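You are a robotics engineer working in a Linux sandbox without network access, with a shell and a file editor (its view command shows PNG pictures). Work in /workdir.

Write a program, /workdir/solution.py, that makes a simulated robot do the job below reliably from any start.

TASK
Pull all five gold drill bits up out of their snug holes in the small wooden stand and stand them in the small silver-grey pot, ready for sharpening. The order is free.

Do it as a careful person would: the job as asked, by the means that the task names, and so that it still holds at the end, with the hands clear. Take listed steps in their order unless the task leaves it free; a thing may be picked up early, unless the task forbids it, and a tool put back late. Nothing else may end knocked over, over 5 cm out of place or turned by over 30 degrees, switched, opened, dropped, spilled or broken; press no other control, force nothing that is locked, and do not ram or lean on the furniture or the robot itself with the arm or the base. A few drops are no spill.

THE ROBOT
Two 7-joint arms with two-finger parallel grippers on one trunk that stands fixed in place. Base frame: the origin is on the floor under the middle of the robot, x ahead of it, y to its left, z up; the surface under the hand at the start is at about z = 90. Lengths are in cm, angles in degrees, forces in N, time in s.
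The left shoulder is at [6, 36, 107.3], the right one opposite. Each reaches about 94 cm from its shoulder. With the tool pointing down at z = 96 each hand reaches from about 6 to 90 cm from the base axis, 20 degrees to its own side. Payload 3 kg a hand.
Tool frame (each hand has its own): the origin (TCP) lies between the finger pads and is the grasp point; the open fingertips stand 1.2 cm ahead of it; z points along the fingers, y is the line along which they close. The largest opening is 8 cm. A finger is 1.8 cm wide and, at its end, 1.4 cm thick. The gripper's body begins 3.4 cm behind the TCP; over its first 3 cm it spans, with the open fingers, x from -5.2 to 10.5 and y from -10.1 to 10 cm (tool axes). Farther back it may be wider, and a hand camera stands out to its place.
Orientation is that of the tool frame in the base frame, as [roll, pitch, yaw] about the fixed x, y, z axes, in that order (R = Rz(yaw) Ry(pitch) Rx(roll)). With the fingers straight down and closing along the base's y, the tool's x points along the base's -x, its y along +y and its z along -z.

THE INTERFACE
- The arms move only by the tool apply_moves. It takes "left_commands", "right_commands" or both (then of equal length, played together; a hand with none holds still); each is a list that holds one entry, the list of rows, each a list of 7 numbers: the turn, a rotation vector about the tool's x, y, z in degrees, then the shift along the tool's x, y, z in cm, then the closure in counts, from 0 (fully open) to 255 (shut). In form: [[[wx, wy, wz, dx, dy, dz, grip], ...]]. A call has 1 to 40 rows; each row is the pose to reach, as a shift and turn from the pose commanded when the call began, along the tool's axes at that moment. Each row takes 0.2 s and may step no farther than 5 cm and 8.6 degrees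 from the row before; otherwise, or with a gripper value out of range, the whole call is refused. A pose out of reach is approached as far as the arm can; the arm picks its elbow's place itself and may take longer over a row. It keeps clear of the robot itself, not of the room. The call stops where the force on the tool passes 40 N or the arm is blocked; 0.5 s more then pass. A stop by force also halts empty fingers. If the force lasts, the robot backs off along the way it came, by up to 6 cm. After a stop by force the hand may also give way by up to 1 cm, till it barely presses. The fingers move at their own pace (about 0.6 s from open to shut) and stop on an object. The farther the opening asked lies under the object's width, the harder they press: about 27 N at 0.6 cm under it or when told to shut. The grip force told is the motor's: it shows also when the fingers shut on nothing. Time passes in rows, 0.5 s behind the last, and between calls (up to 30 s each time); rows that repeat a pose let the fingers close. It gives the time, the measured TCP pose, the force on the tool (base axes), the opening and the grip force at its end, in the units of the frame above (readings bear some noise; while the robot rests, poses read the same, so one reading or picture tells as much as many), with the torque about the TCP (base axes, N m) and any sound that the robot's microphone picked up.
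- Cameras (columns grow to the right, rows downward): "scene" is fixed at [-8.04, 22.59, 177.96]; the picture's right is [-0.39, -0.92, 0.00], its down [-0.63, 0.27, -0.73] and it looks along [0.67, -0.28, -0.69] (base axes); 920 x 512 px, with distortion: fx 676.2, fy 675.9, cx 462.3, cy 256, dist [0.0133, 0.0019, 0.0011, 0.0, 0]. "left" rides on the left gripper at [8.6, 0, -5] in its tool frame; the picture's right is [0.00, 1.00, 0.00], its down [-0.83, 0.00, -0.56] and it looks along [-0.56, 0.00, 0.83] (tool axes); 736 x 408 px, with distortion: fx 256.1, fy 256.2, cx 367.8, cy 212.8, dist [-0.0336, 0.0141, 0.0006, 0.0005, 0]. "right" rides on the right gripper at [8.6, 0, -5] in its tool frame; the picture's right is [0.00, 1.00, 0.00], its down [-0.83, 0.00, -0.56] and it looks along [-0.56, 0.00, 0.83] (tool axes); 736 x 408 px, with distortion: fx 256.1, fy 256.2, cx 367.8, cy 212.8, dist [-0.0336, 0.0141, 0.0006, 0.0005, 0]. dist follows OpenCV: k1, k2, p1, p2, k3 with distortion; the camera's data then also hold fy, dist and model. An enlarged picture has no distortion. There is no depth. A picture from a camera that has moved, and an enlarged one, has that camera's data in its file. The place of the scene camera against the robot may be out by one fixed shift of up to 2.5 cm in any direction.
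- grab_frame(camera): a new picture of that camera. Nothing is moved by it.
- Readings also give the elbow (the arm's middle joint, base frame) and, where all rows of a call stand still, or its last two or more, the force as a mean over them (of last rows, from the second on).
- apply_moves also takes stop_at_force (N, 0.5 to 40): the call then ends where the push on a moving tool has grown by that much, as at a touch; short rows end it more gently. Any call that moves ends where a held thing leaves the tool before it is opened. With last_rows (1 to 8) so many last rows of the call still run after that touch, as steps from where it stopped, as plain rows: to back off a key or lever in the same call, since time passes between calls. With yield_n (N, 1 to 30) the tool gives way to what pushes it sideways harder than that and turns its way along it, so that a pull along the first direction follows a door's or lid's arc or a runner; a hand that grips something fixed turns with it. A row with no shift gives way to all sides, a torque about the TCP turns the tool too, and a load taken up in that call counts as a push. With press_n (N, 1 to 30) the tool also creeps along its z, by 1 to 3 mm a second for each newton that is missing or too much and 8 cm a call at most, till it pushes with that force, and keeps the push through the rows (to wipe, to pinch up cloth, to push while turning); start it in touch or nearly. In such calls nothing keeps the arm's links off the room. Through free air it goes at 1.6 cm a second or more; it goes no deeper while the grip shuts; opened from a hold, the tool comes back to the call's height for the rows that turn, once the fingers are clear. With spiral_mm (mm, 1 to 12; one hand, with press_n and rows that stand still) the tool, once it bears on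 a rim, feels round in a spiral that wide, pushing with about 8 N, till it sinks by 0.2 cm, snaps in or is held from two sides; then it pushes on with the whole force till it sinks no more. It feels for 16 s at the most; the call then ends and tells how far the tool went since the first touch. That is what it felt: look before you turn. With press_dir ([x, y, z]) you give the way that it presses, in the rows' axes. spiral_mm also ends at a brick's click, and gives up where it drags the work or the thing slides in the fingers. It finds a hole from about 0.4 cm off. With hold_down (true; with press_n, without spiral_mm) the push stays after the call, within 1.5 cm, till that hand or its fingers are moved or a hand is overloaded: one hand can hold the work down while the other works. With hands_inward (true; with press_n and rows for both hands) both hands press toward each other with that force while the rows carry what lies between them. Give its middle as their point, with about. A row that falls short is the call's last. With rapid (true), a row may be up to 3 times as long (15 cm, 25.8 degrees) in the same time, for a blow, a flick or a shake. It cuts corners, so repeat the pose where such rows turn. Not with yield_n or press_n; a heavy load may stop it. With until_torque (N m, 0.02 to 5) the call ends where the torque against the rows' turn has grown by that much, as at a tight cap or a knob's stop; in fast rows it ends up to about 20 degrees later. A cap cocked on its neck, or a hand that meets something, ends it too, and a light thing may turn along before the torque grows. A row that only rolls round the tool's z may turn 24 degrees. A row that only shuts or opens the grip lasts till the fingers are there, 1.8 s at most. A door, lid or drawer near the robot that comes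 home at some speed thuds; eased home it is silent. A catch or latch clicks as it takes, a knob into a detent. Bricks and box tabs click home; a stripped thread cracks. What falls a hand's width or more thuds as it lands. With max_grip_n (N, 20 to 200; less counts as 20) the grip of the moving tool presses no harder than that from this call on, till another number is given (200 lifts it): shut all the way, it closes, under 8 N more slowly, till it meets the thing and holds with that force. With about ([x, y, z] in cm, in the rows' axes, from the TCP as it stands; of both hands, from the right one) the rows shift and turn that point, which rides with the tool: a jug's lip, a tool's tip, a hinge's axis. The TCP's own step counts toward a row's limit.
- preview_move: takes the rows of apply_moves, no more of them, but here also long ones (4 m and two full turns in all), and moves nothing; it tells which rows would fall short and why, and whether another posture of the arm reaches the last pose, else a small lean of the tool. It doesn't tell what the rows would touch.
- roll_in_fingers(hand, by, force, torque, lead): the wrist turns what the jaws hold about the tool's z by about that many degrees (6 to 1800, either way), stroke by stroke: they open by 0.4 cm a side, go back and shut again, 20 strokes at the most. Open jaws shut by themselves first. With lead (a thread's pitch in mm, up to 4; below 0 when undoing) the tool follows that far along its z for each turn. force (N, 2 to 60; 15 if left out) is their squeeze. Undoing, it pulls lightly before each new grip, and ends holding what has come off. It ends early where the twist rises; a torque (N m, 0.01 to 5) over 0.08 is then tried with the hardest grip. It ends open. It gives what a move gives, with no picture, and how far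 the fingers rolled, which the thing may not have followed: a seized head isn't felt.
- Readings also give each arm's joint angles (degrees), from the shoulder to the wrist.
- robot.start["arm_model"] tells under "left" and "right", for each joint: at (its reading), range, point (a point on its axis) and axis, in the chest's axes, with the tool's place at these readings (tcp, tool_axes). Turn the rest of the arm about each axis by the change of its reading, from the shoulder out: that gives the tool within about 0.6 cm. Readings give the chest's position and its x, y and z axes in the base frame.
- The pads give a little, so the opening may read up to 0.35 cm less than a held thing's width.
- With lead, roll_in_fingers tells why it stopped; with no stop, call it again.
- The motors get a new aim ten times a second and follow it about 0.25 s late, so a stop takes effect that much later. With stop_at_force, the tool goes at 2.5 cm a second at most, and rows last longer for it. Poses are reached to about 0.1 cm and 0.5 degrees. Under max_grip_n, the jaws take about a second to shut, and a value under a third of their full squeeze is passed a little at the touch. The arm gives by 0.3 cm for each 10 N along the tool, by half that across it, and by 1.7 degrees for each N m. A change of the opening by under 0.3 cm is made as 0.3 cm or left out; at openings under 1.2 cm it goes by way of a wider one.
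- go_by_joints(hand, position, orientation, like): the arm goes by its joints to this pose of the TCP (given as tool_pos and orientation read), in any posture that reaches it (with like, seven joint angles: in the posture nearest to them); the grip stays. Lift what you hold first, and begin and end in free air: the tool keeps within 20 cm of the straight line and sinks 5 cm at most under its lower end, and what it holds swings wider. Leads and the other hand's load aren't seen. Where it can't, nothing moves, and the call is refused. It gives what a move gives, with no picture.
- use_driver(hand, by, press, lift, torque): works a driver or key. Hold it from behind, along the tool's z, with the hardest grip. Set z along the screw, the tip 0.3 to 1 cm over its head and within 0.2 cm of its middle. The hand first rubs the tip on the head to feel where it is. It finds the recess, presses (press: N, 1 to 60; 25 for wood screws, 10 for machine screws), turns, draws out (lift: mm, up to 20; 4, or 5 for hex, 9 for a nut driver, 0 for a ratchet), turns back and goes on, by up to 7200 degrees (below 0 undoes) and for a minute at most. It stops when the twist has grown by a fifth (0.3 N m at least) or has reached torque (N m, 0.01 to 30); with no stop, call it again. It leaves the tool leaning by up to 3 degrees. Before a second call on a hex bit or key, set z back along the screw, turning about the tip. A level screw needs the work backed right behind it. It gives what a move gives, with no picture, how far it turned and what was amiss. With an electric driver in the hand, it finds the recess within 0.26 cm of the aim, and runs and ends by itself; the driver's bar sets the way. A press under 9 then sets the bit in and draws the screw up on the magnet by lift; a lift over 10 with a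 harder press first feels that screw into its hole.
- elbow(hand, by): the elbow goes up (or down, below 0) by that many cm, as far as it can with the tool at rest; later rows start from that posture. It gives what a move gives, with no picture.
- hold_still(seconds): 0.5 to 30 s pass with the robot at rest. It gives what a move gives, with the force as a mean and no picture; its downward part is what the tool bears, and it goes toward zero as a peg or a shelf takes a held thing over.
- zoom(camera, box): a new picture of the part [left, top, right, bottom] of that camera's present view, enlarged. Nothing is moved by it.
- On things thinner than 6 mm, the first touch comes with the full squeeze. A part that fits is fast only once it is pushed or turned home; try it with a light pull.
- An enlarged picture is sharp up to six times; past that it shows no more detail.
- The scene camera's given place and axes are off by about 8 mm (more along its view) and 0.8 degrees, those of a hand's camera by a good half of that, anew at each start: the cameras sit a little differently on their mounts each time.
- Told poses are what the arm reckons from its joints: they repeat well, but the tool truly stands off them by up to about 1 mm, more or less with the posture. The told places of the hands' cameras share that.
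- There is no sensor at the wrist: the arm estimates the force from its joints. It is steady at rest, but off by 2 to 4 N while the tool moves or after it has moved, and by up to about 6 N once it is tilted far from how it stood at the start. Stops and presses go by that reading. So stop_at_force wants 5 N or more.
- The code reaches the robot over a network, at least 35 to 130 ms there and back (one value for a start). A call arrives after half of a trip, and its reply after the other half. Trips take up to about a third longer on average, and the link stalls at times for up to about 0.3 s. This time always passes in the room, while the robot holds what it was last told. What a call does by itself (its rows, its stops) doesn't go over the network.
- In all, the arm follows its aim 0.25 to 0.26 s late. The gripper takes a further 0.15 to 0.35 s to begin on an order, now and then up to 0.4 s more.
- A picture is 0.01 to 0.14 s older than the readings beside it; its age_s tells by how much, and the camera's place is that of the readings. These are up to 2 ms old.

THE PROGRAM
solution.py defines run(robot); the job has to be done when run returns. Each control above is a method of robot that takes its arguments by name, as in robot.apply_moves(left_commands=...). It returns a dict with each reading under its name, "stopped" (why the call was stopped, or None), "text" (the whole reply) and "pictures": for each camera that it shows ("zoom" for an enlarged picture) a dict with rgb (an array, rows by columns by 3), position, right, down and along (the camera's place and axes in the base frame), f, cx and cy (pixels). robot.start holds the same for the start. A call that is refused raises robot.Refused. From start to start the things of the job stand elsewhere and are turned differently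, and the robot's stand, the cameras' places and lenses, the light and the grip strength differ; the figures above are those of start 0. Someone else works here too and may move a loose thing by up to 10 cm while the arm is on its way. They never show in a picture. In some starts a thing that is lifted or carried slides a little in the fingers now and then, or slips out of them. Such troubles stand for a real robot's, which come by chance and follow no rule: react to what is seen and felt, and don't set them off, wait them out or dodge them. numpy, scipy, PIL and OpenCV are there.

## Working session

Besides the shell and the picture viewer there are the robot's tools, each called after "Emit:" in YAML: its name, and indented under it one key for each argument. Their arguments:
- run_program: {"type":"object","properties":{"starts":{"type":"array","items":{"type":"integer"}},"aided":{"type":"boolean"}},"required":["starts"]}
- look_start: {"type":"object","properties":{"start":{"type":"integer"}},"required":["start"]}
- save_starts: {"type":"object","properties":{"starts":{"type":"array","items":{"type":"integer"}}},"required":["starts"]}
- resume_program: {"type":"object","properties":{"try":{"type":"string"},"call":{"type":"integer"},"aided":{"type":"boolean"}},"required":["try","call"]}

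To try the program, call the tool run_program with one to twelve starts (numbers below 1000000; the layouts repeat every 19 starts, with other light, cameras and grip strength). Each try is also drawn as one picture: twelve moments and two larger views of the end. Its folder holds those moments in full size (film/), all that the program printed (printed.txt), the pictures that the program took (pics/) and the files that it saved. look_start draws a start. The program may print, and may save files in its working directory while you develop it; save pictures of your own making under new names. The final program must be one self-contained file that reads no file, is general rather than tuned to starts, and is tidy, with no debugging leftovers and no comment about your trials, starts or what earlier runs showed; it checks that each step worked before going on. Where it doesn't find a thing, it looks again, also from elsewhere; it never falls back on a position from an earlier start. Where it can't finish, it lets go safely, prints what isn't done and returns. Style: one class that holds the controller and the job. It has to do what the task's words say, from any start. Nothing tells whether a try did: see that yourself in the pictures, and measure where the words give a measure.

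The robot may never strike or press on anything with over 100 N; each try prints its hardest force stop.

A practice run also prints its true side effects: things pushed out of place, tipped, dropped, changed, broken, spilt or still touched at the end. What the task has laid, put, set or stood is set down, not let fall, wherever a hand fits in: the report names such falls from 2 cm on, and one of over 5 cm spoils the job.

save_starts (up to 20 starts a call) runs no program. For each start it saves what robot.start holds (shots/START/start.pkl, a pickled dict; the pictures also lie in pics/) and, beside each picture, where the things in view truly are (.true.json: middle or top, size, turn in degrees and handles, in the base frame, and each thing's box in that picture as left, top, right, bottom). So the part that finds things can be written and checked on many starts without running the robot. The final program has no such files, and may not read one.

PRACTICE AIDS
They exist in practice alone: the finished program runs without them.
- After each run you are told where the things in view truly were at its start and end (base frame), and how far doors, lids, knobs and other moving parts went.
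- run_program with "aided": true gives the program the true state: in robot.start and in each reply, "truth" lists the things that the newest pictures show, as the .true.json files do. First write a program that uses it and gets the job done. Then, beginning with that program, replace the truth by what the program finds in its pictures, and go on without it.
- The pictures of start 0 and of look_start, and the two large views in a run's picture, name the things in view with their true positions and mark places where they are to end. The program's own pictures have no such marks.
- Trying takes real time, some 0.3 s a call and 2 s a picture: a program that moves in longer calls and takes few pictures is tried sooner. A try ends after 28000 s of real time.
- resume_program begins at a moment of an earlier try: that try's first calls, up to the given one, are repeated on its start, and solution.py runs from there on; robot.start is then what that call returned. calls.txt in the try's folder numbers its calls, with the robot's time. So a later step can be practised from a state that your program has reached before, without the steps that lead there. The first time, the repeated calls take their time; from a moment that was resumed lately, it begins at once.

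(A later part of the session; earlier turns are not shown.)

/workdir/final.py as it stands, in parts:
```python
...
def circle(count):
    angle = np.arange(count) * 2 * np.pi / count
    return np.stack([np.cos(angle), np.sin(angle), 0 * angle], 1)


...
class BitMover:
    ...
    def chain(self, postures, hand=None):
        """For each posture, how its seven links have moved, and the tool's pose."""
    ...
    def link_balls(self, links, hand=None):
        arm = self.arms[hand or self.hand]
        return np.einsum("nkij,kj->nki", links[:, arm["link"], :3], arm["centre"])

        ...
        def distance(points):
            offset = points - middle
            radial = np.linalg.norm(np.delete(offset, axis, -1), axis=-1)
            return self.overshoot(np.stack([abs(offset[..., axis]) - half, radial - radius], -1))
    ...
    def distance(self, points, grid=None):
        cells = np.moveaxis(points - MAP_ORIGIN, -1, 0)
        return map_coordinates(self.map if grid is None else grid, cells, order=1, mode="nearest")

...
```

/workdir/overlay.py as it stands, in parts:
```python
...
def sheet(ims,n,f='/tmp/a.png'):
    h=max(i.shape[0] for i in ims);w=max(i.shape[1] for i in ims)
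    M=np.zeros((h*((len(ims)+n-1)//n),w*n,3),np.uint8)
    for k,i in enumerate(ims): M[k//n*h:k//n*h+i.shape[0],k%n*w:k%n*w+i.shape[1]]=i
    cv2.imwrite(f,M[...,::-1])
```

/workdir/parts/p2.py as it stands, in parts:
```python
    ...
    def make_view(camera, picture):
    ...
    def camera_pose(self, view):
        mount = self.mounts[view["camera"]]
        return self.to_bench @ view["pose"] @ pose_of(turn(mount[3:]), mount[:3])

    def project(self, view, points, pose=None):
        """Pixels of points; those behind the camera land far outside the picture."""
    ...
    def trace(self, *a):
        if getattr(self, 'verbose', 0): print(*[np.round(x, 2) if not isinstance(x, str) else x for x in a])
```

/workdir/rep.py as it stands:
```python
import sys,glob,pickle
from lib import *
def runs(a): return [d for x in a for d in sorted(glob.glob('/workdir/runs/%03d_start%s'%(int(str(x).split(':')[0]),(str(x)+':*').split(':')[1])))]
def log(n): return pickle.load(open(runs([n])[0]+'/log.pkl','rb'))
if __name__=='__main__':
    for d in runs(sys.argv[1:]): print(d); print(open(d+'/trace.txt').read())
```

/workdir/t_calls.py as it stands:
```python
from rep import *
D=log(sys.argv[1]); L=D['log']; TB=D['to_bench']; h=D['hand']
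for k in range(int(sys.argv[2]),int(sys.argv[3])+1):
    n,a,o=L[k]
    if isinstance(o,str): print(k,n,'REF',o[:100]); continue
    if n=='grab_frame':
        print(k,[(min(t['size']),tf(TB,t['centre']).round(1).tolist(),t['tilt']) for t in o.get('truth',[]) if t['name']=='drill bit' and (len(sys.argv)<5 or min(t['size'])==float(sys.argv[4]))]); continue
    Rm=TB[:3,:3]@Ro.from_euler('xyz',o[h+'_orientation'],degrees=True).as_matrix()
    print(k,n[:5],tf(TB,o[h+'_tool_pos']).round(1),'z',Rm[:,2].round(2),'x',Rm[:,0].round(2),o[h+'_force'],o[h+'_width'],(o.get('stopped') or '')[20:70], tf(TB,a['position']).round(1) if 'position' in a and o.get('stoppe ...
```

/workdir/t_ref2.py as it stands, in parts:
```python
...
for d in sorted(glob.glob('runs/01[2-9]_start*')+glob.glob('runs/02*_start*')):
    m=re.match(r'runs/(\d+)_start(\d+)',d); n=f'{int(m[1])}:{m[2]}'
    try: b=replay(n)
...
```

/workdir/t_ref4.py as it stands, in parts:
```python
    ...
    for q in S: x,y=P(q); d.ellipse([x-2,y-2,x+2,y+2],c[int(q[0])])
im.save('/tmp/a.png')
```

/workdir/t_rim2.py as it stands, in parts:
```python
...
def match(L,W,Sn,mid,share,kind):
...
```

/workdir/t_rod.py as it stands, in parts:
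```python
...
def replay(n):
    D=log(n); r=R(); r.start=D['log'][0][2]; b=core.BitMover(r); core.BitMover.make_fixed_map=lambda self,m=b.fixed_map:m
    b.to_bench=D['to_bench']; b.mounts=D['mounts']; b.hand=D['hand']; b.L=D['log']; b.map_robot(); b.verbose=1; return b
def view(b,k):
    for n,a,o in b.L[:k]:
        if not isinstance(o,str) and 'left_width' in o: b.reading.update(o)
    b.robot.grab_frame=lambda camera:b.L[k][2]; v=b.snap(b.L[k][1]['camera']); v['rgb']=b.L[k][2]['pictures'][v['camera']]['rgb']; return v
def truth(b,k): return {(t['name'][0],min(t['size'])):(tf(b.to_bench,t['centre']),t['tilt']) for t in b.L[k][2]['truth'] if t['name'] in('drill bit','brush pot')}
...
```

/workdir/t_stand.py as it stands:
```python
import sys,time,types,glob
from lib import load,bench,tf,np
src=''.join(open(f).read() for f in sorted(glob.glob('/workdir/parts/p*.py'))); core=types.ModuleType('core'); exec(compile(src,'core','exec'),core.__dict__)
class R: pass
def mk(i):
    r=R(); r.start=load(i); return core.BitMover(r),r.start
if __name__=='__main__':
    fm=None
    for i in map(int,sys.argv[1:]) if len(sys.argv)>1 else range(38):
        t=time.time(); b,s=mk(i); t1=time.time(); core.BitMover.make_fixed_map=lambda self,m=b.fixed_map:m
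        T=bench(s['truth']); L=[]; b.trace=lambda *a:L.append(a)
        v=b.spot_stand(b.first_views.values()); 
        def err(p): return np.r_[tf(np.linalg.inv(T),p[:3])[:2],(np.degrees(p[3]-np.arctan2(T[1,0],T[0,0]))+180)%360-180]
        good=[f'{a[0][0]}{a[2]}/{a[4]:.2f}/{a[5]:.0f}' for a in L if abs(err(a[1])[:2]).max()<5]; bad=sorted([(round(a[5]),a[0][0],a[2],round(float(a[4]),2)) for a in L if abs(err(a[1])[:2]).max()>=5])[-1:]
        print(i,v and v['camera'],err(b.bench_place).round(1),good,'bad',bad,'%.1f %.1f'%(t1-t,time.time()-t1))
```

```bash
cd /workdir && cut -c1-170 runs/034_start211/trace.txt | grep -v " pot_in \| look \| plan " | sed -n 1,120p
```

```text
0 0 spot 51.56
4 10 spot 62.21
7 15 stand [80.04 48.94 -0.   -0.  ] [ 0.37  0.02 -0.12 -0.   -0.   -0.  ] [75. 91.]
9 17 stand [79.97 49.06 -0.    0.  ] [ 0.16  0.29 -0.04  0.01 -0.   -0.  ] [ 76.  92. 120.]
14 26 stand [79.88 49.02 -0.    0.  ] [ 0.33  0.43  0.06  0.01 -0.01 -0.  ] [ 62.  98. 118.  60.]
14 26 posts [2.   1.92 1.83 1.79 1.76 0.12 0.47]
14 26 idle 30.25
14 26 park 0.37 [ 0.86 38.05 30.95 -0.4 ] 45.76
24 42 confirm [-15.1    7.03] [1.18 1.35]
28 52 grip 1.0 0.61 [ 2.4 -0.1 -1.7] [ -0.01   6.   100.47]
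29 55 standing 0.98 [ 1.63  1.3  -0.08  0.59  0.61 -0.86]
36 65 down 0.0 0.02 [ 2.3  0.  -0.5]
42 74 potted [0.59] [0.59] [-13.73   8.16]
46 84 grip 1.0 0.69 [ 1.2 -0.9 -1.2] [ -0.03   3.03 101.04]
47 STOP apply_moves stopped in row 7 (left hand): the held thing left the tool; the commanded pose is now the measured one
53 93 posts [1.   1.   1.   0.99 0.02 0.03 0.04]
58 104 grip 1.0 0.69 [ 0.3  0.7 -1.1] [ -0.01   3.03 100.94]
59 STOP apply_moves stopped in row 10 (left hand): the held thing left the tool; the commanded pose is now the measured one
65 114 posts [1.   1.   1.   1.   0.01 0.01 0.02]
70 125 grip 1.0 0.65 [ 0.1 -1.  -1.3] [ -0.01   3.   100.94]
71 128 slid 0.53
71 128 standing 0.63 [-0.48 -1.72 -0.21 -0.23  0.32 -0.75]
78 140 down 0.0 0.04 [1.  0.2 1.1]
84 149 potted [0.69 0.64] [0.69 0.64] [-15.53   5.46 -13.72   8.14]
88 160 grip 1.0 0.8 [ 1.6 -0.7 -0.3] [  0.01   0.05 101.77]
89 162 standing 1.15 [-2.01 -0.18 -0.26  0.47  0.49 -0.16]
96 175 down 0.0 0.08 [ 0.7 -1.  -1.2]
103 185 potted [0.65 0.53 0.69] [0.78 0.73 0.69] [-16.8    6.84 -15.45   5.57 -13.8    8.04]
108 198 grip 1.0 0.9 [ 0.7 -1.4 -1.3] [ -0.    -3.03 102.64]
109 200 standing 2.19 [-0.67  1.83  0.17 -0.25 -0.97 -0.29]
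110 STOP go_by_joints stopped (left hand): the held thing left the tool; the commanded pose is now the measured one
120 215 loose [ -4.76   1.91  90.29 -14.02  10.57  90.91] [0.54 0.88 0.92] [0.86]
120 215 push 7.69 [0.11 1.25 3.09 0.01 0.02] [2.53 7.59 0.  ]
142 259 loose [ -2.76   9.51  90.99 -15.3   11.45  90.41] [0.84 0.87 0.9 ] [1.03]
148 283 grip 1.0 0.71 [-1.4 -0.4  0.7] [-8.48 10.46 91.33]
149 285 standing 53.74 [-1.12  1.52  0.42  0.8   0.06  2.21]
149 285 aside 3.03 [-29.89  -2.17  -2.43  -0.64]
169 317 loose [-24.9    1.96  90.44 -34.68  -6.14  90.46] [0.83 0.87 0.89] [0.96]
176 356 grip 1.0 0.71 [ 1.3 -0.7 -2. ] [-33.7   -5.32  91.24]
177 358 standing 6.93 [-1.81  1.17  1.75  1.28 -0.    1.54]
188 377 down 1.0 8.52 [-2.7  3.1 -3.1]
194 384 potted [0.55 0.7  0.44] [0.56 0.73 0.44] [-16.91   6.75 -15.56   5.48 -13.91   7.95]
194 384 standing 27.52 [-1.86  1.06  1.45  2.42  0.47  1.34]
200 STOP apply_moves stopped in row 3 (left hand): it sank and bears again, or is held from two sides; the commanded pose is now the measured one
200 414 back [ 0.46  0.19 -4.25]
209 426 posts [1.   0.18 0.02 0.01 0.   0.01 0.01]
221 441 loose [  8.   -12.29  90.28   2.05  -1.11  91.16] [0.53 0.65 0.69] [0.62]
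229 STOP go_by_joints stopped (left hand): the arm was blocked; the commanded pose is now the measured one
233 STOP go_by_joints stopped (left hand): the arm was blocked (upper arm on something outside); the commanded pose is now the measured one
243 492 grip 1.0 1.01 [ 0.9  0.1 -0.1] [  0.05  -6.03 103.38]
244 496 standing 0.7 [ 1.99 -1.21  0.02  0.04  2.11 -1.68]
251 507 down 0.0 0.05 [ 1.7 -0.3 -2.1]
258 519 potted [0.82 0.58 0.57 0.68] [0.82 0.76 0.79 0.68] [-13.71   6.41 -16.83   6.88 -15.48   5.61 -13.83   8.08]
264 542 grip 1.0 0.71 [ 0.9 -1.1  1.8] [ 5.24 -7.22 91.28]
265 STOP apply_moves stopped in row 11 (left hand): the held thing left the tool; the commanded pose is now the measured one
276 560 loose [  8.89 -12.58  90.38   4.22  -0.77  90.53] [0.87 0.89 0.94] [1.01]
281 581 grip 1.0 0.71 [ 1.8 -0.3 -0.8] [ 6.68 -7.18 91.43]
282 584 standing 19.71 [ 0.47  0.46 -1.44  3.83  0.95  3.79]
282 584 aside 3.75 [-30.45  -1.79  -2.07  -0.94]
302 618 loose [-27.48   3.4   90.44 -33.77  -7.63  90.47] [0.85 0.86 0.88] [0.95]
310 656 grip 1.0 0.71 [ 1.2  0.3 -1.3] [-33.11  -6.51  91.41]
311 658 standing 5.89 [ 0.46  1.88  0.35  0.24  2.95 -0.74]
324 683 down 1.0 0.49 [-0.5 -4.   1. ]
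332 696 potted [0.76 0.55 0.59 0.64 0.15] [0.88 0.8  0.63 0.81 0.66] [-13.73   6.41 -14.71   8.56 -16.85   6.88 -15.5    5.61 -13.85   8.08]
336 703 posts [0.01 0.02 0.02 0.01 0.01 0.01 0.02]
```

```bash
cd /workdir && cat t_stop.py; python t_calls.py 34:211 221 240 | cut -c1-200; python t_stop.py 34:211 229;  python t_stop.py 34:211 233
```

```text
from t_rod import *
n,k=sys.argv[1],int(sys.argv[2]); b=replay(n); h=b.hand; np.set_printoptions(precision=2,suppress=True,linewidth=170)
print(b.L[k][2]['text'][:700])
q0=np.radians([o for _,_,o in b.L[:k] if not isinstance(o,str) and h+'_joint angles' in o][-1][h+'_joint angles']); q1=np.radians(b.L[k][1]['like']); qs=np.radians(b.L[k][2][h+'_joint angles'])
print(np.degrees(q0),np.degrees(q1),np.degrees(qs),(qs-q0)/(q1-q0),sep='\n')
Q=np.linspace(q0,q1,11); links,tools=b.chain(Q); balls=b.hand_balls(.6)
for q,l,t in zip(Q,links,tools):
    P=core.apply(t,balls[:,:3]); g=b.distance(P,b.room_map)-balls[:,3]; C=b.link_balls(l[None])[0]; ga=b.distance(C,b.room_map)-b.arms[h]['radius']; ga[b.arms[h]['link']<2]=99
    print(t[:3,3],'hand %.1f'%g.min(),P[g.argmin()],'arm %.1f'%ga.min(),C[ga.argmin()],'foot',core.apply(t,[[-10.6,0,.8]])[0], 'self %.1f'%b.arm_room(l[None],t[None])[0])
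print('extrapolated')
Q=q0+np.linspace(.6,1.7,12)[:,None]*(qs-q0); links,tools=b.chain(Q); goal=b.chain(q1)[1][0]
for q,l,t in zip(Q,links,tools):
    P=core.apply(t,balls[:,:3]); g=b.distance(P,b.room_map)-balls[:,3]; C=b.link_balls(l[None])[0]; ga=b.distance(C,b.room_map)-b.arms[h]['radius']; ga[b.arms[h]['link']<2]=99
    print(t[:3,3],'hand %.1f'%g.min(),P[g.argmin()],'arm %.1f'%ga.min(),C[ga.argmin()],'ang',np.degrees(core.Rotation.from_matrix(t[:3,:3]@goal[:3,:3].T).magnitude()).round(0))
ts=b.chain(qs)[1][0]; Q=np.linspace(q0,q1,41); T=b.chain(Q)[1]
print([(round(float(s),2),np.linalg.norm((t-ts)[:3,3]).round(1).item(),np.degrees(core.Rotation.from_matrix(t[:3,:3]@ts[:3,:3].T).magnitude()).round(0).item()) for s,t in zip(np.linspace(0,1,41),T)][18:32])
221 []
222 apply [  3.7  -3.7 112.2] z [ 0.53 -0.21 -0.82] x [-0.01  0.97 -0.26] [-0.2, -3.4, 0.0] 2.21  
223 go_by [ -9.5   5.9 139.3] z [ 0.74 -0.07 -0.67] x [-0.39  0.76 -0.51] [-0.4, -4.0, -0.7] 2.21  
224 go_by [-12.8   1.1 139.1] z [ 0.65  0.09 -0.76] x [-0.71  0.44 -0.55] [-0.3, -1.6, 0.5] 2.21  
225 go_by [-10.3   5.2 115.2] z [ 0.29  0.04 -0.96] x [-0.94 -0.18 -0.29] [2.4, -1.3, -1.6] 2.21  
226 go_by [ -5.2   9.8 110.4] z [ 0.02  0.34 -0.94] x [-0.82  0.54  0.18] [1.5, 1.2, -0.8] 2.21  
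227 go_by [ -4.   18.6 105.6] z [-0.19  0.54 -0.82] x [-0.27  0.77  0.57] [-0.9, 2.8, -3.3] 2.21  
228 go_by [  6.4  -1.3 107.3] z [ 0.14  0.06 -0.99] x [-0.63  0.77 -0.05] [2.1, -1.4, -0.2] 2.21  
229 go_by [  6.2  -6.6 102.5] z [ 0.06  0.03 -1.  ] x [-0.51  0.86 -0.01] [1.6, -0.4, -1.0] 2.21  the arm was blocked; the commanded pose is now th [ 6.3 -9.2 99.8]
230 apply [  6.   -8.8 104.6] z [ 0.06  0.03 -1.  ] x [-0.51  0.86 -0.01] [2.3, 0.3, -2.7] 2.21  
231 apply [  5.9  -8.8 104.6] z [ 0.06  0.03 -1.  ] x [-0.51  0.86 -0.01] [2.3, 0.3, -2.7] 2.21  
232 go_by [  5.2  -8.5 104.1] z [ 0.03  0.   -1.  ] x [-0.46  0.89 -0.01] [2.9, 0.7, -1.8] 2.21  
233 go_by [  5.9  -9.1 101.2] z [ 0.03  0.01 -1.  ] x [-0.46  0.89 -0.  ] [1.4, -0.7, -0.7] 2.21  the arm was blocked (upper arm on something outsi [ 6.3 -9.2 99.8]
234 apply [  4.4 -10.6 103.4] z [ 0.03  0.01 -1.  ] x [-0.46  0.89 -0.  ] [1.5, -0.3, -0.9] 2.21  
235 apply [  4.4 -10.6 103.4] z [ 0.03  0.01 -1.  ] x [-0.46  0.89 -0.  ] [1.4, -0.5, -0.7] 2.21  
236 go_by [  3.9 -10.8 103. ] z [ 0.01 -0.01 -1.  ] x [-0.55  0.83 -0.02] [1.0, -0.6, -0.2] 2.21  
237 go_by [  4.1  -7.6 106.4] z [ 0.07 -0.1  -0.99] x [-0.99  0.12 -0.08] [0.9, -0.1, 0.0] 2.21  
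238 go_by [  4.3  -4.6 109.9] z [ 0.14 -0.17 -0.97] x [-0.75 -0.66  0.01] [0.2, -0.9, -1.5] 2.21  
239 go_by [  4.2  -1.6 113.8] z [ 0.22 -0.24 -0.94] x [-0.05 -0.97  0.23] [1.2, -2.5, -0.7] 2.21  
240 go_by [ -0.5  -2.9 108.4] z [-0.05 -0.04 -1.  ] x [-0.16 -0.99  0.05] [3.1, 1.0, -0.9] 2.21  
time: 462.7
left_tool_pos: [86.07, 42.48, 102.53]
left_orientation: [176.0, 0.3, 120.9]
left_force: [1.6, -0.4, -1.0]
left_moment: [0.11, 0.29, -0.14]
left_width: 2.21
left_grasp_force: 0.1
left_joint angles: [-8.9, 60.8, 14.2, 31.7, -14.0, 84.6, -60.5]
left_elbow: [37.39, 38.91, 115.7]
right_tool_pos: [30.87, -7.24, 137.26]
right_orientation: [-180.0, -0.2, 157.4]
right_force: [0.0, -0.8, -0.9]
right_moment: [0.04, -0.05, -0.01]
right_width: 8.0
right_grasp_force: 0.0
right_joint angles: [45.1, -24.2, 2.6, 98.3, 1.3, 106.0, 70.5]
right_elbow: [1.91, -39.61, 139.5]
the left upper arm leant on something, up to 37 N
chest position: [-0.0, -0.01, 107.3]
chest axes: [[1.0, 0.0, -0.0001], [0.0, 1
[-11.2  61.2  12.9  25.  -13.8  85.8 -56. ]
[-10.32  65.08  26.46  29.58 -25.05  85.99 -59.55]
[ -8.9  60.8  14.2  31.7 -14.   84.6 -60.5]
[ 2.62 -0.1   0.1   1.46  0.02 -6.46  1.27]
[  6.41  -1.28 107.29] hand 4.6 [ 13.24   3.36 114.63] arm 3.6 [-42.06 -14.47 116.65] foot [ 13.25  -9.41 107.  ] self 2.9
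[  6.46  -2.02 106.46] hand 4.3 [ 13.47   2.5  113.7 ] arm 3.5 [-42.06 -14.67 116.61] foot [ 13.14 -10.28 106.1 ] self 2.8
[  6.49  -2.77 105.65] hand 4.1 [ 13.68   1.62 112.79] arm 3.4 [-42.06 -14.88 116.56] foot [ 13.   -11.16 105.22] self 2.7
[  6.51  -3.53 104.85] hand 3.9 [ 13.87   0.73 111.89] arm 3.2 [-42.06 -15.08 116.52] foot [ 12.85 -12.05 104.36] self 2.5
[  6.52  -4.31 104.07] hand 3.8 [ 14.05  -0.19 111.01] arm 3.1 [-42.07 -15.27 116.49] foot [ 12.68 -12.96 103.52] self 2.4
[  6.52  -5.1  103.31] hand 3.6 [ 14.2   -1.12 110.15] arm 3.0 [-42.07 -15.46 116.45] foot [ 12.49 -13.87 102.71] self 2.3
[  6.5   -5.91 102.56] hand 3.5 [ 14.35  -2.07 109.31] arm 2.9 [-42.08 -15.65 116.43] foot [ 12.28 -14.8  101.91] self 2.2
[  6.47  -6.72 101.84] hand 3.3 [ 14.47  -3.03 108.49] arm 2.8 [-42.09 -15.83 116.4 ] foot [ 12.06 -15.73 101.14] self 2.1
[  6.43  -7.55 101.13] hand 3.2 [ 14.58  -4.01 107.69] arm 2.8 [-42.1  -16.   116.38] foot [ 11.83 -16.68 100.39] self 2.1
[  6.38  -8.38 100.44] hand 3.1 [ 14.67  -5.01 106.91] arm 2.7 [-42.11 -16.17 116.36] foot [ 11.57 -17.63  99.67] self 2.0
[ 6.32 -9.23 99.77] hand 3.1 [ 14.74  -6.02 106.15] arm 2.6 [-42.13 -16.34 116.35] foot [ 11.3  -18.58  98.97] self 1.9
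extrapolated
[  6.39  -4.44 104.45] hand 3.8 [ 13.99  -0.42 111.37] arm 3.5 [-42.19 -15.34 116.87] ang 7.0
[  6.36  -4.97 103.97] hand 3.7 [ 14.08  -1.06 110.83] arm 3.5 [-42.21 -15.48 116.91] ang 6.0
[  6.32  -5.5  103.5 ] hand 3.6 [ 14.15  -1.71 110.29] arm 3.4 [-42.23 -15.63 116.95] ang 5.0
[  6.27  -6.04 103.03] hand 3.6 [ 14.22  -2.36 109.75] arm 3.4 [-42.26 -15.77 116.99] ang 4.0
[  6.21  -6.58 102.57] hand 3.5 [ 14.27  -3.01 109.2 ] arm 3.4 [-42.28 -15.91 117.02] ang 3.0
[  6.14  -7.12 102.1 ] hand 3.5 [ 14.32  -3.67 108.66] arm 3.4 [-42.31 -16.06 117.06] ang 2.0
[  6.07  -7.66 101.63] hand 3.4 [ 14.35  -4.32 108.12] arm 3.4 [-42.33 -16.2  117.1 ] ang 1.0
[  5.98  -8.2  101.17] hand 3.4 [ 14.37  -4.99 107.58] arm 3.4 [-42.36 -16.35 117.13] ang 0.0
[  5.89  -8.74 100.71] hand 3.4 [ 14.38  -5.65 107.04] arm 3.4 [-42.39 -16.49 117.17] ang 1.0
[  5.79  -9.28 100.24] hand 3.4 [ 14.38  -6.32 106.5 ] arm 3.4 [-42.42 -16.63 117.21] ang 2.0
[ 5.68 -9.82 99.78] hand 3.4 [ 14.37  -6.99 105.97] arm 3.3 [-10.6  -18.31 120.84] ang 3.0
[  5.56 -10.37  99.33] hand 3.5 [ 14.35  -7.66 105.43] arm 2.9 [-10.61 -18.69 120.55] ang 4.0
[(0.45, 2.2, 4.0), (0.48, 1.9, 4.0), (0.5, 1.7, 3.0), (0.53, 1.4, 3.0), (0.55, 1.2, 3.0), (0.58, 0.9, 2.0), (0.6, 0.7, 2.0), (0.62, 0.6, 2.0), (0.65, 0.5, 1.0), (0.68, 0.6, 1.0), (0.7, 0.8, 1.0), (0.73, 1.0, 0.0), (0.75, 1.2, 0.0), (0.78, 1.5, 0.0)]
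time: 474.9
left_tool_pos: [85.8, 39.92, 101.23]
left_orientation: [178.1, 0.2, 117.6]
left_force: [1.4, -0.7, -0.7]
left_moment: [0.18, 0.17, -0.01]
left_width: 2.21
left_grasp_force: 0.0
left_joint angles: [-7.4, 63.0, 15.8, 29.3, -14.8, 86.8, -62.2]
left_elbow: [37.8, 37.9, 114.59]
right_tool_pos: [30.85, -7.26, 137.26]
right_orientation: [-180.0, -0.2, 157.4]
right_force: [0.4, -1.3, -0.9]
right_moment: [0.11, 0.11, -0.07]
right_width: 8.0
right_grasp_force: 0.0
right_joint angles: [45.1, -24.3, 2.6, 98.3, 1.3, 106.0, 70.5]
right_elbow: [1.91, -39.61, 139.5]
the left upper arm leant on something, up to 42 N
chest position: [-0.01, -0.01, 107.3]
chest axes: [[1.0, 0.0, 0.0], [0.0, 1.0, 0.
[ -7.6  60.9  14.4  28.6 -12.7  89.4 -63.2]
[-11.87  66.8   34.11  28.03 -32.24  87.43 -58.56]
[ -7.4  63.   15.8  29.3 -14.8  86.8 -62.2]
[-0.05  0.36  0.07 -1.23  0.11  1.32  0.22]
[  5.26  -8.43 104.17] hand 4.1 [ 13.74  -5.19 110.45] arm 3.2 [-42.35 -16.65 116.99] foot [ 10.17 -17.84 103.5 ] self 2.5
[  5.36  -8.55 103.62] hand 4.0 [ 13.85  -5.32 109.9 ] arm 3.1 [-42.33 -16.64 116.92] foot [ 10.26 -17.95 102.92] self 2.4
[  5.46  -8.66 103.1 ] hand 3.8 [ 13.95  -5.45 109.37] arm 3.1 [-42.3  -16.62 116.85] foot [ 10.36 -18.06 102.37] self 2.4
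[  5.55  -8.76 102.6 ] hand 3.7 [ 14.06  -5.56 108.88] arm 3.0 [-42.28 -16.58 116.79] foot [ 10.46 -18.16 101.84] self 2.3
[  5.65  -8.85 102.13] hand 3.6 [ 14.16  -5.67 108.4 ] arm 3.0 [-42.26 -16.54 116.73] foot [ 10.56 -18.25 101.35] self 2.3
[  5.76  -8.94 101.68] hand 3.5 [ 14.26  -5.76 107.96] arm 2.9 [-42.24 -16.49 116.69] foot [ 10.67 -18.34 100.89] self 2.2
[  5.86  -9.02 101.25] hand 3.4 [ 14.35  -5.84 107.54] arm 2.9 [-42.22 -16.42 116.65] foot [ 10.78 -18.41 100.45] self 2.2
[  5.97  -9.09 100.85] hand 3.4 [ 14.45  -5.91 107.15] arm 2.9 [-42.21 -16.35 116.62] foot [ 10.9  -18.47 100.04] self 2.2
[  6.08  -9.15 100.47] hand 3.3 [ 14.54  -5.96 106.79] arm 2.9 [-42.19 -16.26 116.59] foot [ 11.02 -18.52  99.66] self 2.2
[  6.19  -9.19 100.11] hand 3.2 [ 14.64  -6.   106.45] arm 2.9 [-42.17 -16.17 116.58] foot [ 11.15 -18.56  99.3 ] self 2.2
[ 6.31 -9.23 99.77] hand 3.1 [ 14.73  -6.02 106.14] arm 2.9 [-42.16 -16.06 116.56] foot [ 11.29 -18.58  98.97] self 2.2
extrapolated
[  5.69  -8.84 102.42] hand 3.6 [ 14.17  -5.64 108.72] arm 2.6 [-42.2  -16.79 116.42] ang 1.0
[  5.76  -8.91 102.13] hand 3.6 [ 14.24  -5.72 108.44] arm 2.5 [-42.17 -16.82 116.32] ang 1.0
[  5.83  -8.99 101.84] hand 3.5 [ 14.3   -5.8  108.15] arm 2.4 [-42.15 -16.84 116.22] ang 1.0
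[  5.89  -9.06 101.55] hand 3.4 [ 14.37  -5.88 107.86] arm 2.3 [-42.13 -16.86 116.13] ang 1.0
[  5.95  -9.13 101.26] hand 3.4 [ 14.43  -5.96 107.57] arm 2.2 [-42.1  -16.89 116.03] ang 1.0
[  6.02  -9.21 100.96] hand 3.3 [ 14.49  -6.04 107.29] arm 2.1 [-42.08 -16.91 115.94] ang 1.0
[  6.08  -9.28 100.67] hand 3.2 [ 14.56  -6.12 107.  ] arm 2.0 [-42.06 -16.93 115.84] ang 1.0
[  6.14  -9.36 100.38] hand 3.2 [ 14.62  -6.21 106.71] arm 1.9 [-42.03 -16.96 115.74] ang 1.0
[  6.2   -9.43 100.09] hand 3.1 [ 14.68  -6.29 106.42] arm 1.8 [-42.01 -16.98 115.65] ang 1.0
[ 6.25 -9.51 99.8 ] hand 3.1 [ 14.73  -6.38 106.14] arm 1.7 [-41.99 -17.   115.55] ang 1.0
[ 6.31 -9.59 99.51] hand 3.0 [ 14.79  -6.46 105.85] arm 1.6 [-41.97 -17.03 115.45] ang 1.0
[ 6.37 -9.67 99.22] hand 3.0 [ 14.85  -6.55 105.56] arm 1.5 [-41.95 -17.05 115.36] ang 1.0
[(0.45, 0.7, 0.0), (0.48, 0.6, 0.0), (0.5, 0.5, 0.0), (0.53, 0.4, 0.0), (0.55, 0.3, 0.0), (0.58, 0.2, 0.0), (0.6, 0.1, 0.0), (0.62, 0.2, 0.0), (0.65, 0.2, 0.0), (0.68, 0.3, 0.0), (0.7, 0.4, 0.0), (0.73, 0.5, 0.0), (0.75, 0.6, 0.0), (0.78, 0.7, 0.0)]
```

```bash
cd /workdir && cat > t_mounts.py <<'E'
import glob,re,numpy as np
M={}
for f in sorted(glob.glob('runs/*/trace.txt')):
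    l=[x for x in open(f) if ' stand [' in x]
    if not l: continue
    l=l[min(2,len(l)-1)]
    m=re.findall(r'\[([^\]]*)\]',l)
    if len(m)>=2:
        v=np.array(m[1].split(),float)
        if len(v)==6: M[f.split('start')[1].split('/')[0]]=v
A=np.array(list(M.values())); print(len(A),A.mean(0).round(3),A.std(0).round(3),A.min(0),A.max(0)); print(np.sort(A[:,2]))
E
python t_mounts.py
```

```text
88 [-0.004  0.104 -0.268  0.     0.002  0.001] [0.304 0.34  0.625 0.006 0.007 0.008] [-0.74 -0.92 -2.18 -0.02 -0.01 -0.01] [0.77 0.82 1.13 0.02 0.01 0.04]
[-2.18 -1.45 -1.43 -1.38 -1.3  -1.29 -1.27 -1.13 -1.04 -0.97 -0.96 -0.94
 -0.93 -0.9  -0.9  -0.85 -0.8  -0.75 -0.74 -0.73 -0.72 -0.69 -0.69 -0.68
 -0.66 -0.6  -0.6  -0.57 -0.56 -0.56 -0.55 -0.48 -0.47 -0.45 -0.45 -0.44
 -0.42 -0.39 -0.38 -0.35 -0.34 -0.33 -0.32 -0.26 -0.25 -0.23 -0.22 -0.21
 -0.19 -0.13 -0.11 -0.1  -0.06 -0.05 -0.03 -0.02 -0.02 -0.01  0.    0.03
  0.06  0.06  0.06  0.12  0.12  0.13  0.14  0.16  0.18  0.22  0.27  0.32
  0.32  0.33  0.37  0.42  0.46  0.48  0.5   0.51  0.62  0.65  0.74  0.78
  0.86  0.93  1.    1.13]
```

```bash
cd /workdir && ls runs/034_start211/film | head -20; cat > t_elb.py <<'E'
from t_rod import *
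b=replay('34:211'); h=b.hand
v=b.first_views['scene']; rgb=b.L[0][2]['pictures']['scene']['rgb']
im=cv2.resize(rgb,None,fx=2,fy=2,interpolation=cv2.INTER_CUBIC)
q=np.radians(b.L[233][2][h+'_joint angles']); links,tools=b.chain(q); C=b.link_balls(links)[0]; R=b.arms[h]['radius']; L=b.arms[h]['link']
pose=b.camera_pose(v)
for c,r,l in zip(C,R,L):
    print(l,c.round(1),r,(b.distance(c[None],b.fixed_map)-r).round(1))
    if 1<=l<=3:
        p=b.project(v,c[None])[0]*2; d=(c-pose[:3,3])@pose[:3,2]
        cv2.circle(im,tuple(np.int32(p)),int(2*v['focus'][0]*r/d),[(255,0,0),(0,255,0),(0,255,255)][l-1],1)
cv2.imwrite('/tmp/a.png',im[100:1024,100:1300,::-1])
E
python t_elb.py
```

```text
00_0s.png
01_26s.png
02_51s.png
03_89s.png
04_114s.png
05_149s.png
06_191s.png
07_238s.png
08_305s.png
09_459s.png
10_572s.png
11_706s.png
0 [-73.9 -12.9  97.3] 7.0 [6.]
0 [-73.9 -12.9  89.3] 7.0 [6.]
0 [-73.9 -12.9  81.3] 7.0 [6.]
1 [-73.  -19.8 107.3] 6.2 [6.8]
1 [-73.9 -12.9 107.3] 6.2 [6.8]
1 [-74.8  -5.9 107.3] 6.2 [6.8]
1 [-65.9 -11.8 111.4] 6.3 [6.7]
1 [-59.7 -11.1 114.6] 6.3 [6.7]
1 [-53.6 -10.3 117.7] 6.3 [6.7]
2 [-46.9 -13.5 117.3] 5.5 [7.2]
2 [-46.9  -7.6 115.9] 5.5 [7.5]
3 [-42.1 -16.9 116. ] 5.8 [2.2]
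3 [-42.1 -11.1 114.6] 5.8 [4.4]
3 [-42.1  -5.2 113.1] 5.8 [7.2]
3 [-38.5 -13.  119.2] 5.5 [5.8]
3 [-38.5  -7.2 117.8] 5.5 [7.5]
3 [-32.9  -9.1 122.4] 6.0 [6.9]
3 [-28.9  -9.2 122.3] 6.0 [6.9]
4 [-25.5  -9.2 122.2] 6.0 [7.]
4 [-21.5 -12.2 122. ] 5.5 [6.5]
4 [-17.5 -15.7 121.9] 4.3 [7.1]
4 [-14.1 -17.3 121.8] 4.0 [5.2]
4 [-10.6 -17.8 121.7] 4.3 [3.8]
4 [ -7.1 -17.3 121.6] 5.0 [4.1]
4 [ -3.6 -16.8 121.6] 5.7 [5.2]
4 [ -3.5 -13.3 121.6] 5.7 [7.3]
5 [ -3.5  -9.3 121.7] 5.4 [7.6]
5 [  0.9  -9.4 121.8] 5.2 [7.8]
5 [  5.3  -9.4 120.9] 5.0 [8.]
5 [  5.2  -9.4 125.4] 5.0 [8.]
```

View /tmp/a.png

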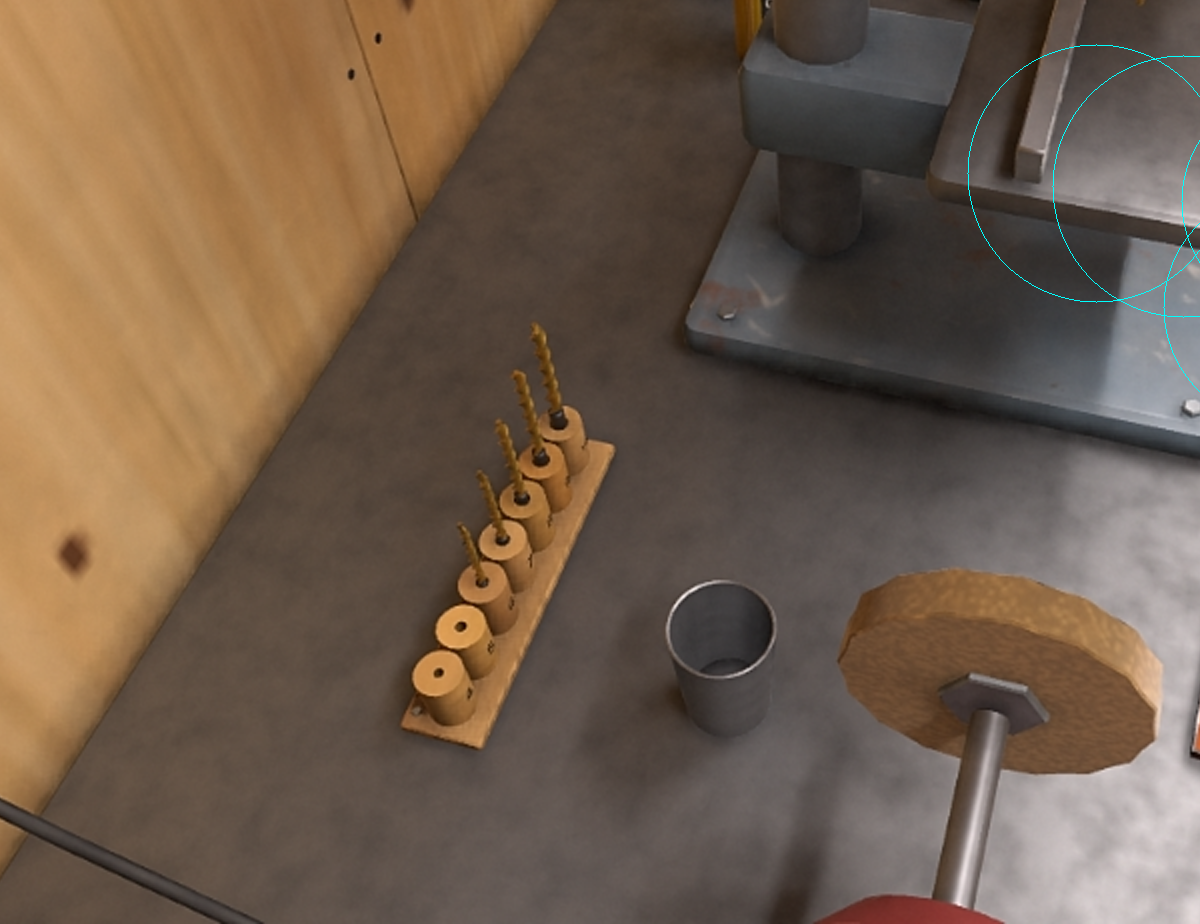

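```bash
cd /workdir && sed -i 's/im\[100:1024,100:1300,::-1\]/im[0:800,900:1840,::-1]/' t_elb.py && sed -i 's/^    print(l,c.round.*//' t_elb.py && python t_elb.py
```

```text
(no output)
```

View /tmp/a.png

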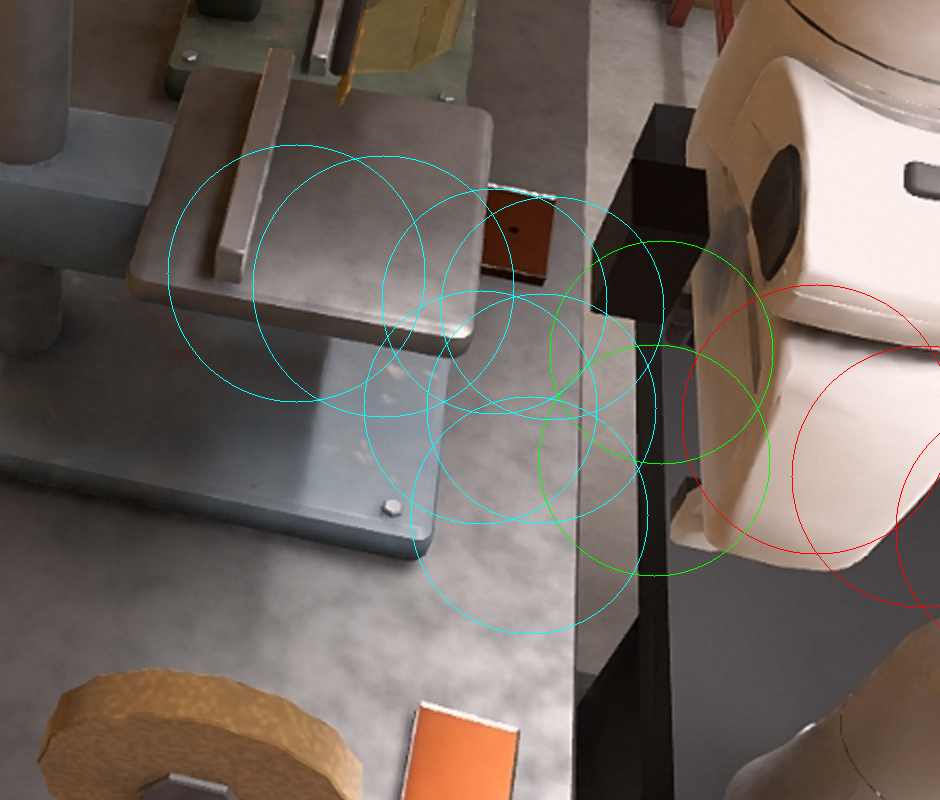

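View /workdir/runs/034_start211/film/09_459s.png

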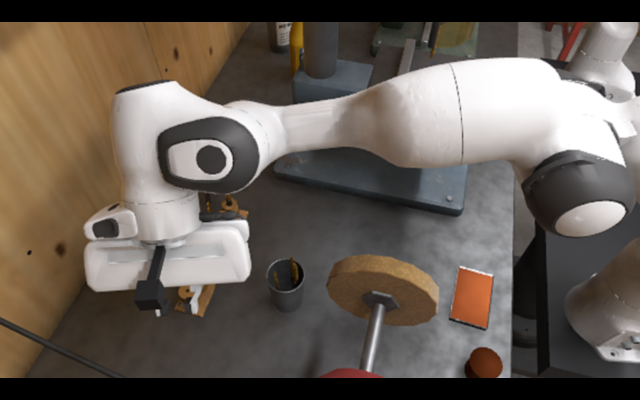

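```bash
cd /workdir && cat > t_leant.py <<'E'
from t_rod import *
import glob,re
np.set_printoptions(precision=1,suppress=True,linewidth=170)
rows=[];dev=[]
for f in sorted(glob.glob('runs/0[23]*/log.pkl')):
    m=re.match(r'runs/(\d+)_start(\d+)',f); n='%d:%s'%(int(m[1]),m[2])
    if int(m[1])<22: continue
    try: b=replay(n)
    except Exception as e: continue
    h=b.hand
    K=[k for k,(nm,a,o) in enumerate(b.L) if not isinstance(o,str) and h+'_joint angles' in o and nm!='grab_frame']
    for k in K:
        t=b.L[k][2].get('text','')
        for l in t.splitlines():
            if 'leant' in l: print(n,k,l)
    Q=np.radians([b.L[k][2][h+'_joint angles'] for k in K]); links,tools=b.chain(Q); C=b.link_balls(links); g=b.distance(C,b.fixed_map)-b.arms[h]['radius']
    L=b.arms[h]['link']; g[:,(L<1)|(L>3)]=99
    i,j=np.unravel_index(g.argmin(),g.shape); rows.append((g[i,j],n,K[i],j,C[i,j],np.degrees(Q[i])))
    for k,q in zip(K,Q):
        nm,a,o=b.L[k]
        if nm=='go_by_joints' and a['hand']==h and not o['stopped']:
            d=np.degrees(q)-a['like']; c0=b.link_balls(b.chain(np.radians(a['like']))[0])[0]; c1=b.link_balls(b.chain(q)[0])[0]
            dev.append((np.linalg.norm(c0-c1,axis=1).max(),abs(d).max(),np.degrees(q)[3],n,k))
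for r in sorted(rows,key=lambda r:r[0])[:14]: print('%.1f'%r[0],*r[1:])
D=np.array([d[:3] for d in dev]); print(len(D),np.percentile(D[:,0],[50,90,99,99.9,100]),np.percentile(D[:,1],[50,90,99,99.9,100]))
for d in sorted(dev)[::-1][:10]: print(np.round(d[:3],1),d[3:])
E
time python t_leant.py
```

```text
25:43 160 the left wrist leant on something, up to 19 N
25:43 161 the left wrist leant on something, up to 20 N
25:43 162 the left wrist leant on something, up to 25 N
25:46 5 the left forearm leant on something, up to 40 N
25:46 6 the left forearm leant on something, up to 5 N
29:44 132 the right wrist leant on something, up to 39 N
29:44 133 the right wrist leant on something, up to 9 N
31:43 81 the left wrist leant on something, up to 33 N
31:43 82 the left wrist leant on something, up to 11 N
31:47 186 the left forearm leant on something, up to 18 N
34:211 229 the left upper arm leant on something, up to 37 N
34:211 230 the left upper arm leant on something, up to 16 N
34:211 233 the left upper arm leant on something, up to 42 N
0.8 29:44 75 11 [-40.4 -20.6 124.3] [   3.3   41.7   23.4   82.9   -6.8   64.5 -148.1]
1.4 34:211 201 17 [-37.8  14.1 118. ] [ 124.   -58.8 -131.2   79.9   56.3   68.5   58.5]
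1.9 30:109 118 14 [-41.5 -16.8 133.1] [ 13.8  30.1  -2.9  81.3   1.6  68.7 -79.5]
2.3 24:52 96 16 [-41.6 -15.6 134.2] [-14.3  15.9  33.4 126.7 -13.2  40.7 -19.8]
2.3 30:136 97 13 [-42.3  13.  115.3] [-22.5  62.1  77.7  48.8 -60.9  99.7 -63.6]
2.6 24:41 117 13 [-42.5  12.9 115.5] [-22.8  61.7  77.1  49.5 -60.   99.2 -64. ]
2.6 33:165 127 13 [-36.2  37.6 120.4] [ -82.1   58.7  103.3  129.   -60.9  124.8 -184.6]
2.6 29:43 108 13 [-38.9  22.7 120. ] [  91.5  -53.7 -100.6   89.6  -53.    81.7  -50.3]
2.6 25:43 149 13 [-35.7  14.1 120.3] [ 113.4  -50.5 -118.1   80.6   -8.8   51.4 -180.2]
2.9 22:52 41 14 [-39.6 -15.3 131.2] [  22.1   38.   -22.6   69.9   58.1   88.6 -110.4]
2.9 34:204 14 14 [-44.2 -18.1 136. ] [ 3.  23.4 18.5 81.2 21.1 68.9 23.4]
3.1 32:68 152 15 [-46.1  34.  114.8] [ -68.    84.2  122.1  158.7  -57.6   95.3 -155.1]
3.1 33:166 117 14 [-42.9 -16.2 134.1] [ 20.2  27.  -13.2  91.6  35.1  57.1 -86.6]
3.2 25:48 105 13 [-40.4  12.9 118.6] [-12.8  58.6 -17.3  41.5  53.9  66.   95.5]
5327 [0.2 0.8 1.8 2.9 3.3] [ 1.3  3.6  6.8 10.  24.1]
[  3.3   5.2 117.5] ('22:51', 157)
[  3.2   5.6 144.3] ('34:211', 181)
[  2.9   4.8 133.8] ('25:43', 113)
[  2.9  24.1 126.7] ('31:43', 76)
[  2.9   5.  145. ] ('34:211', 173)
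[  2.9   4.7 146.8] ('34:201', 60)
[  2.9   4.6 146.7] ('34:201', 63)
[  2.7   4.7 142.1] ('34:211', 180)
[  2.7   6.1 142.5] ('34:205', 187)
[  2.6   3.7 150.5] ('25:43', 110)
real	0m34.267s
user	0m29.742s
sys	0m3.567s
```

```bash
cd /workdir && cat > t_box.py <<'E'
from t_rod import *
from itertools import product
ims=[]
for n in ('34:211','34:204','34:207','34:202'):
    b=replay(n); h=b.hand
    v=b.first_views['scene']; rgb=b.L[0][2]['pictures']['scene']['rgb']
    # align the scene camera by the stand
    b.hand='scene'; keep=b.to_bench.copy()
    b.mounts['scene']=np.zeros(6)
    im=cv2.resize(rgb,None,fx=2,fy=2,interpolation=cv2.INTER_CUBIC)
    for bx in [(-39,-19,-39,-19,106,109),(-26.5,-24,-38,-20,109,111.5),(-41,-3,-40,-18,90,93),tuple(core.PLANK)]:
        P=np.array(list(product(bx[:2],bx[2:4],bx[4:])),float); p=np.int32((b.project(v,P)+.5)*2)
        for i in range(8):
            for j in (1,2,4):
                if not i&j: cv2.line(im,tuple(p[i]),tuple(p[i|j]),(0,255,0),1)
    c=np.int32(b.project(v,np.array([[-28,-22,104.]]))[0]*2); im=np.pad(im,((400,400),(400,400),(0,0))); ims.append(im[c[1]+130:c[1]+670,c[0]+100:c[0]+700])
sheet(ims,2)
E
python t_box.py
```

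```text
(no output)
```

View /tmp/a.png

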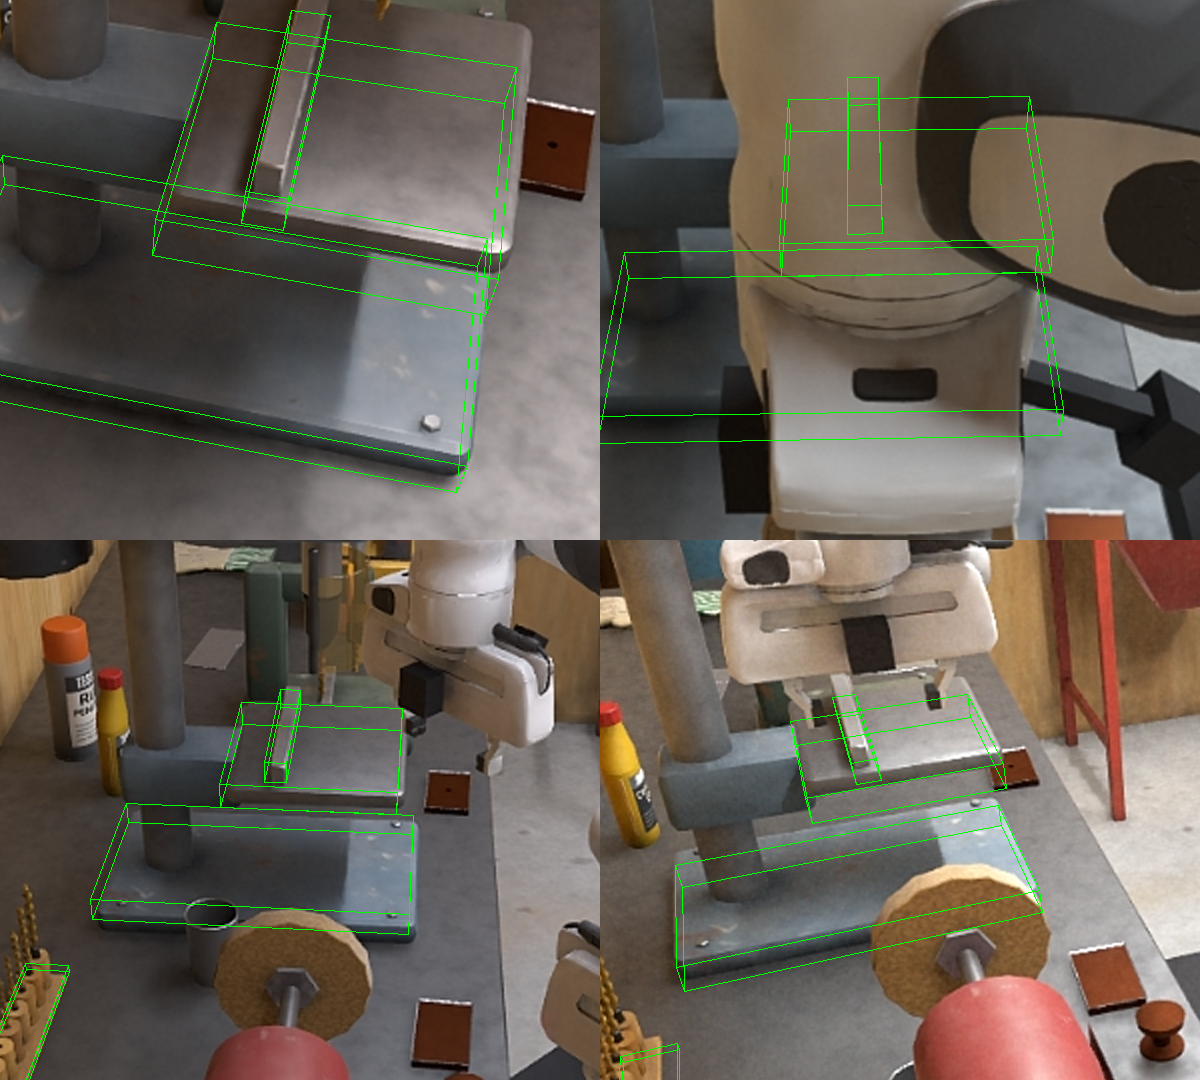

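```bash
cd /workdir && cat > t_box2.py <<'E'
from t_rod import *
from itertools import product
import pickle
cands=[]
corner=np.array([[-39,-19,109.],[-19,-19,109],[-39,-39,109]])
for n in ('34:211','34:200','34:201','34:206','34:207','34:208','34:209','34:203','33:167','33:165'):
    b=replay(n); h=b.hand; b.verbose=0
    for k,(nm,a,o) in enumerate(b.L):
        if nm=='grab_frame' and a['camera']==h:
            v=b.make_view(h,o['pictures'][h]); p=b.project(v,corner); pose=b.camera_pose(v)
            if ((p[:2]>25)&(p[:2]<v['size']-25)).all(): cands.append((n,k,pose[:3,3],pose,dict(v,rgb=o['pictures'][h]['rgb'],warmth=None,wood=None,light=None)))
print(len(cands))
for c in cands: print(c[0],c[1],c[2].round(0),end='; ')
pickle.dump(cands,open('/tmp/tablev.pkl','wb'))
E
python t_box2.py
```

```text
26
34:200 27 [-40. -16. 125.]; 34:200 29 [-50. -15. 128.]; 34:200 66 [-49.  -5. 116.]; 34:200 139 [-41.  -5. 119.]; 34:200 188 [-40. -20. 119.]; 34:200 196 [-38.  -2. 137.]; 34:201 21 [-24.  12. 129.]; 34:201 23 [-38.  -3. 120.]; 34:201 119 [-45. -18. 116.]; 34:201 152 [-32.   3. 133.]; 34:206 49 [-35.  -5. 115.]; 34:206 59 [-36.  -3. 119.]; 34:206 67 [-32.  -3. 119.]; 34:206 81 [-31.  -4. 121.]; 34:206 89 [-32.  -5. 118.]; 34:206 92 [-22.  -5. 120.]; 34:206 102 [-30.  -1. 122.]; 34:206 110 [-28.  -5. 119.]; 34:206 113 [-39.  -7. 121.]; 34:206 142 [-27.   5. 130.]; 34:207 5 [-12. -11. 129.]; 34:207 68 [-20.  -3. 120.]; 34:209 20 [-15.  14. 123.]; 33:167 40 [-43.  12. 127.]; 33:167 176 [-34.  24. 121.]; 33:167 264 [-38.  24. 119.]; 
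```

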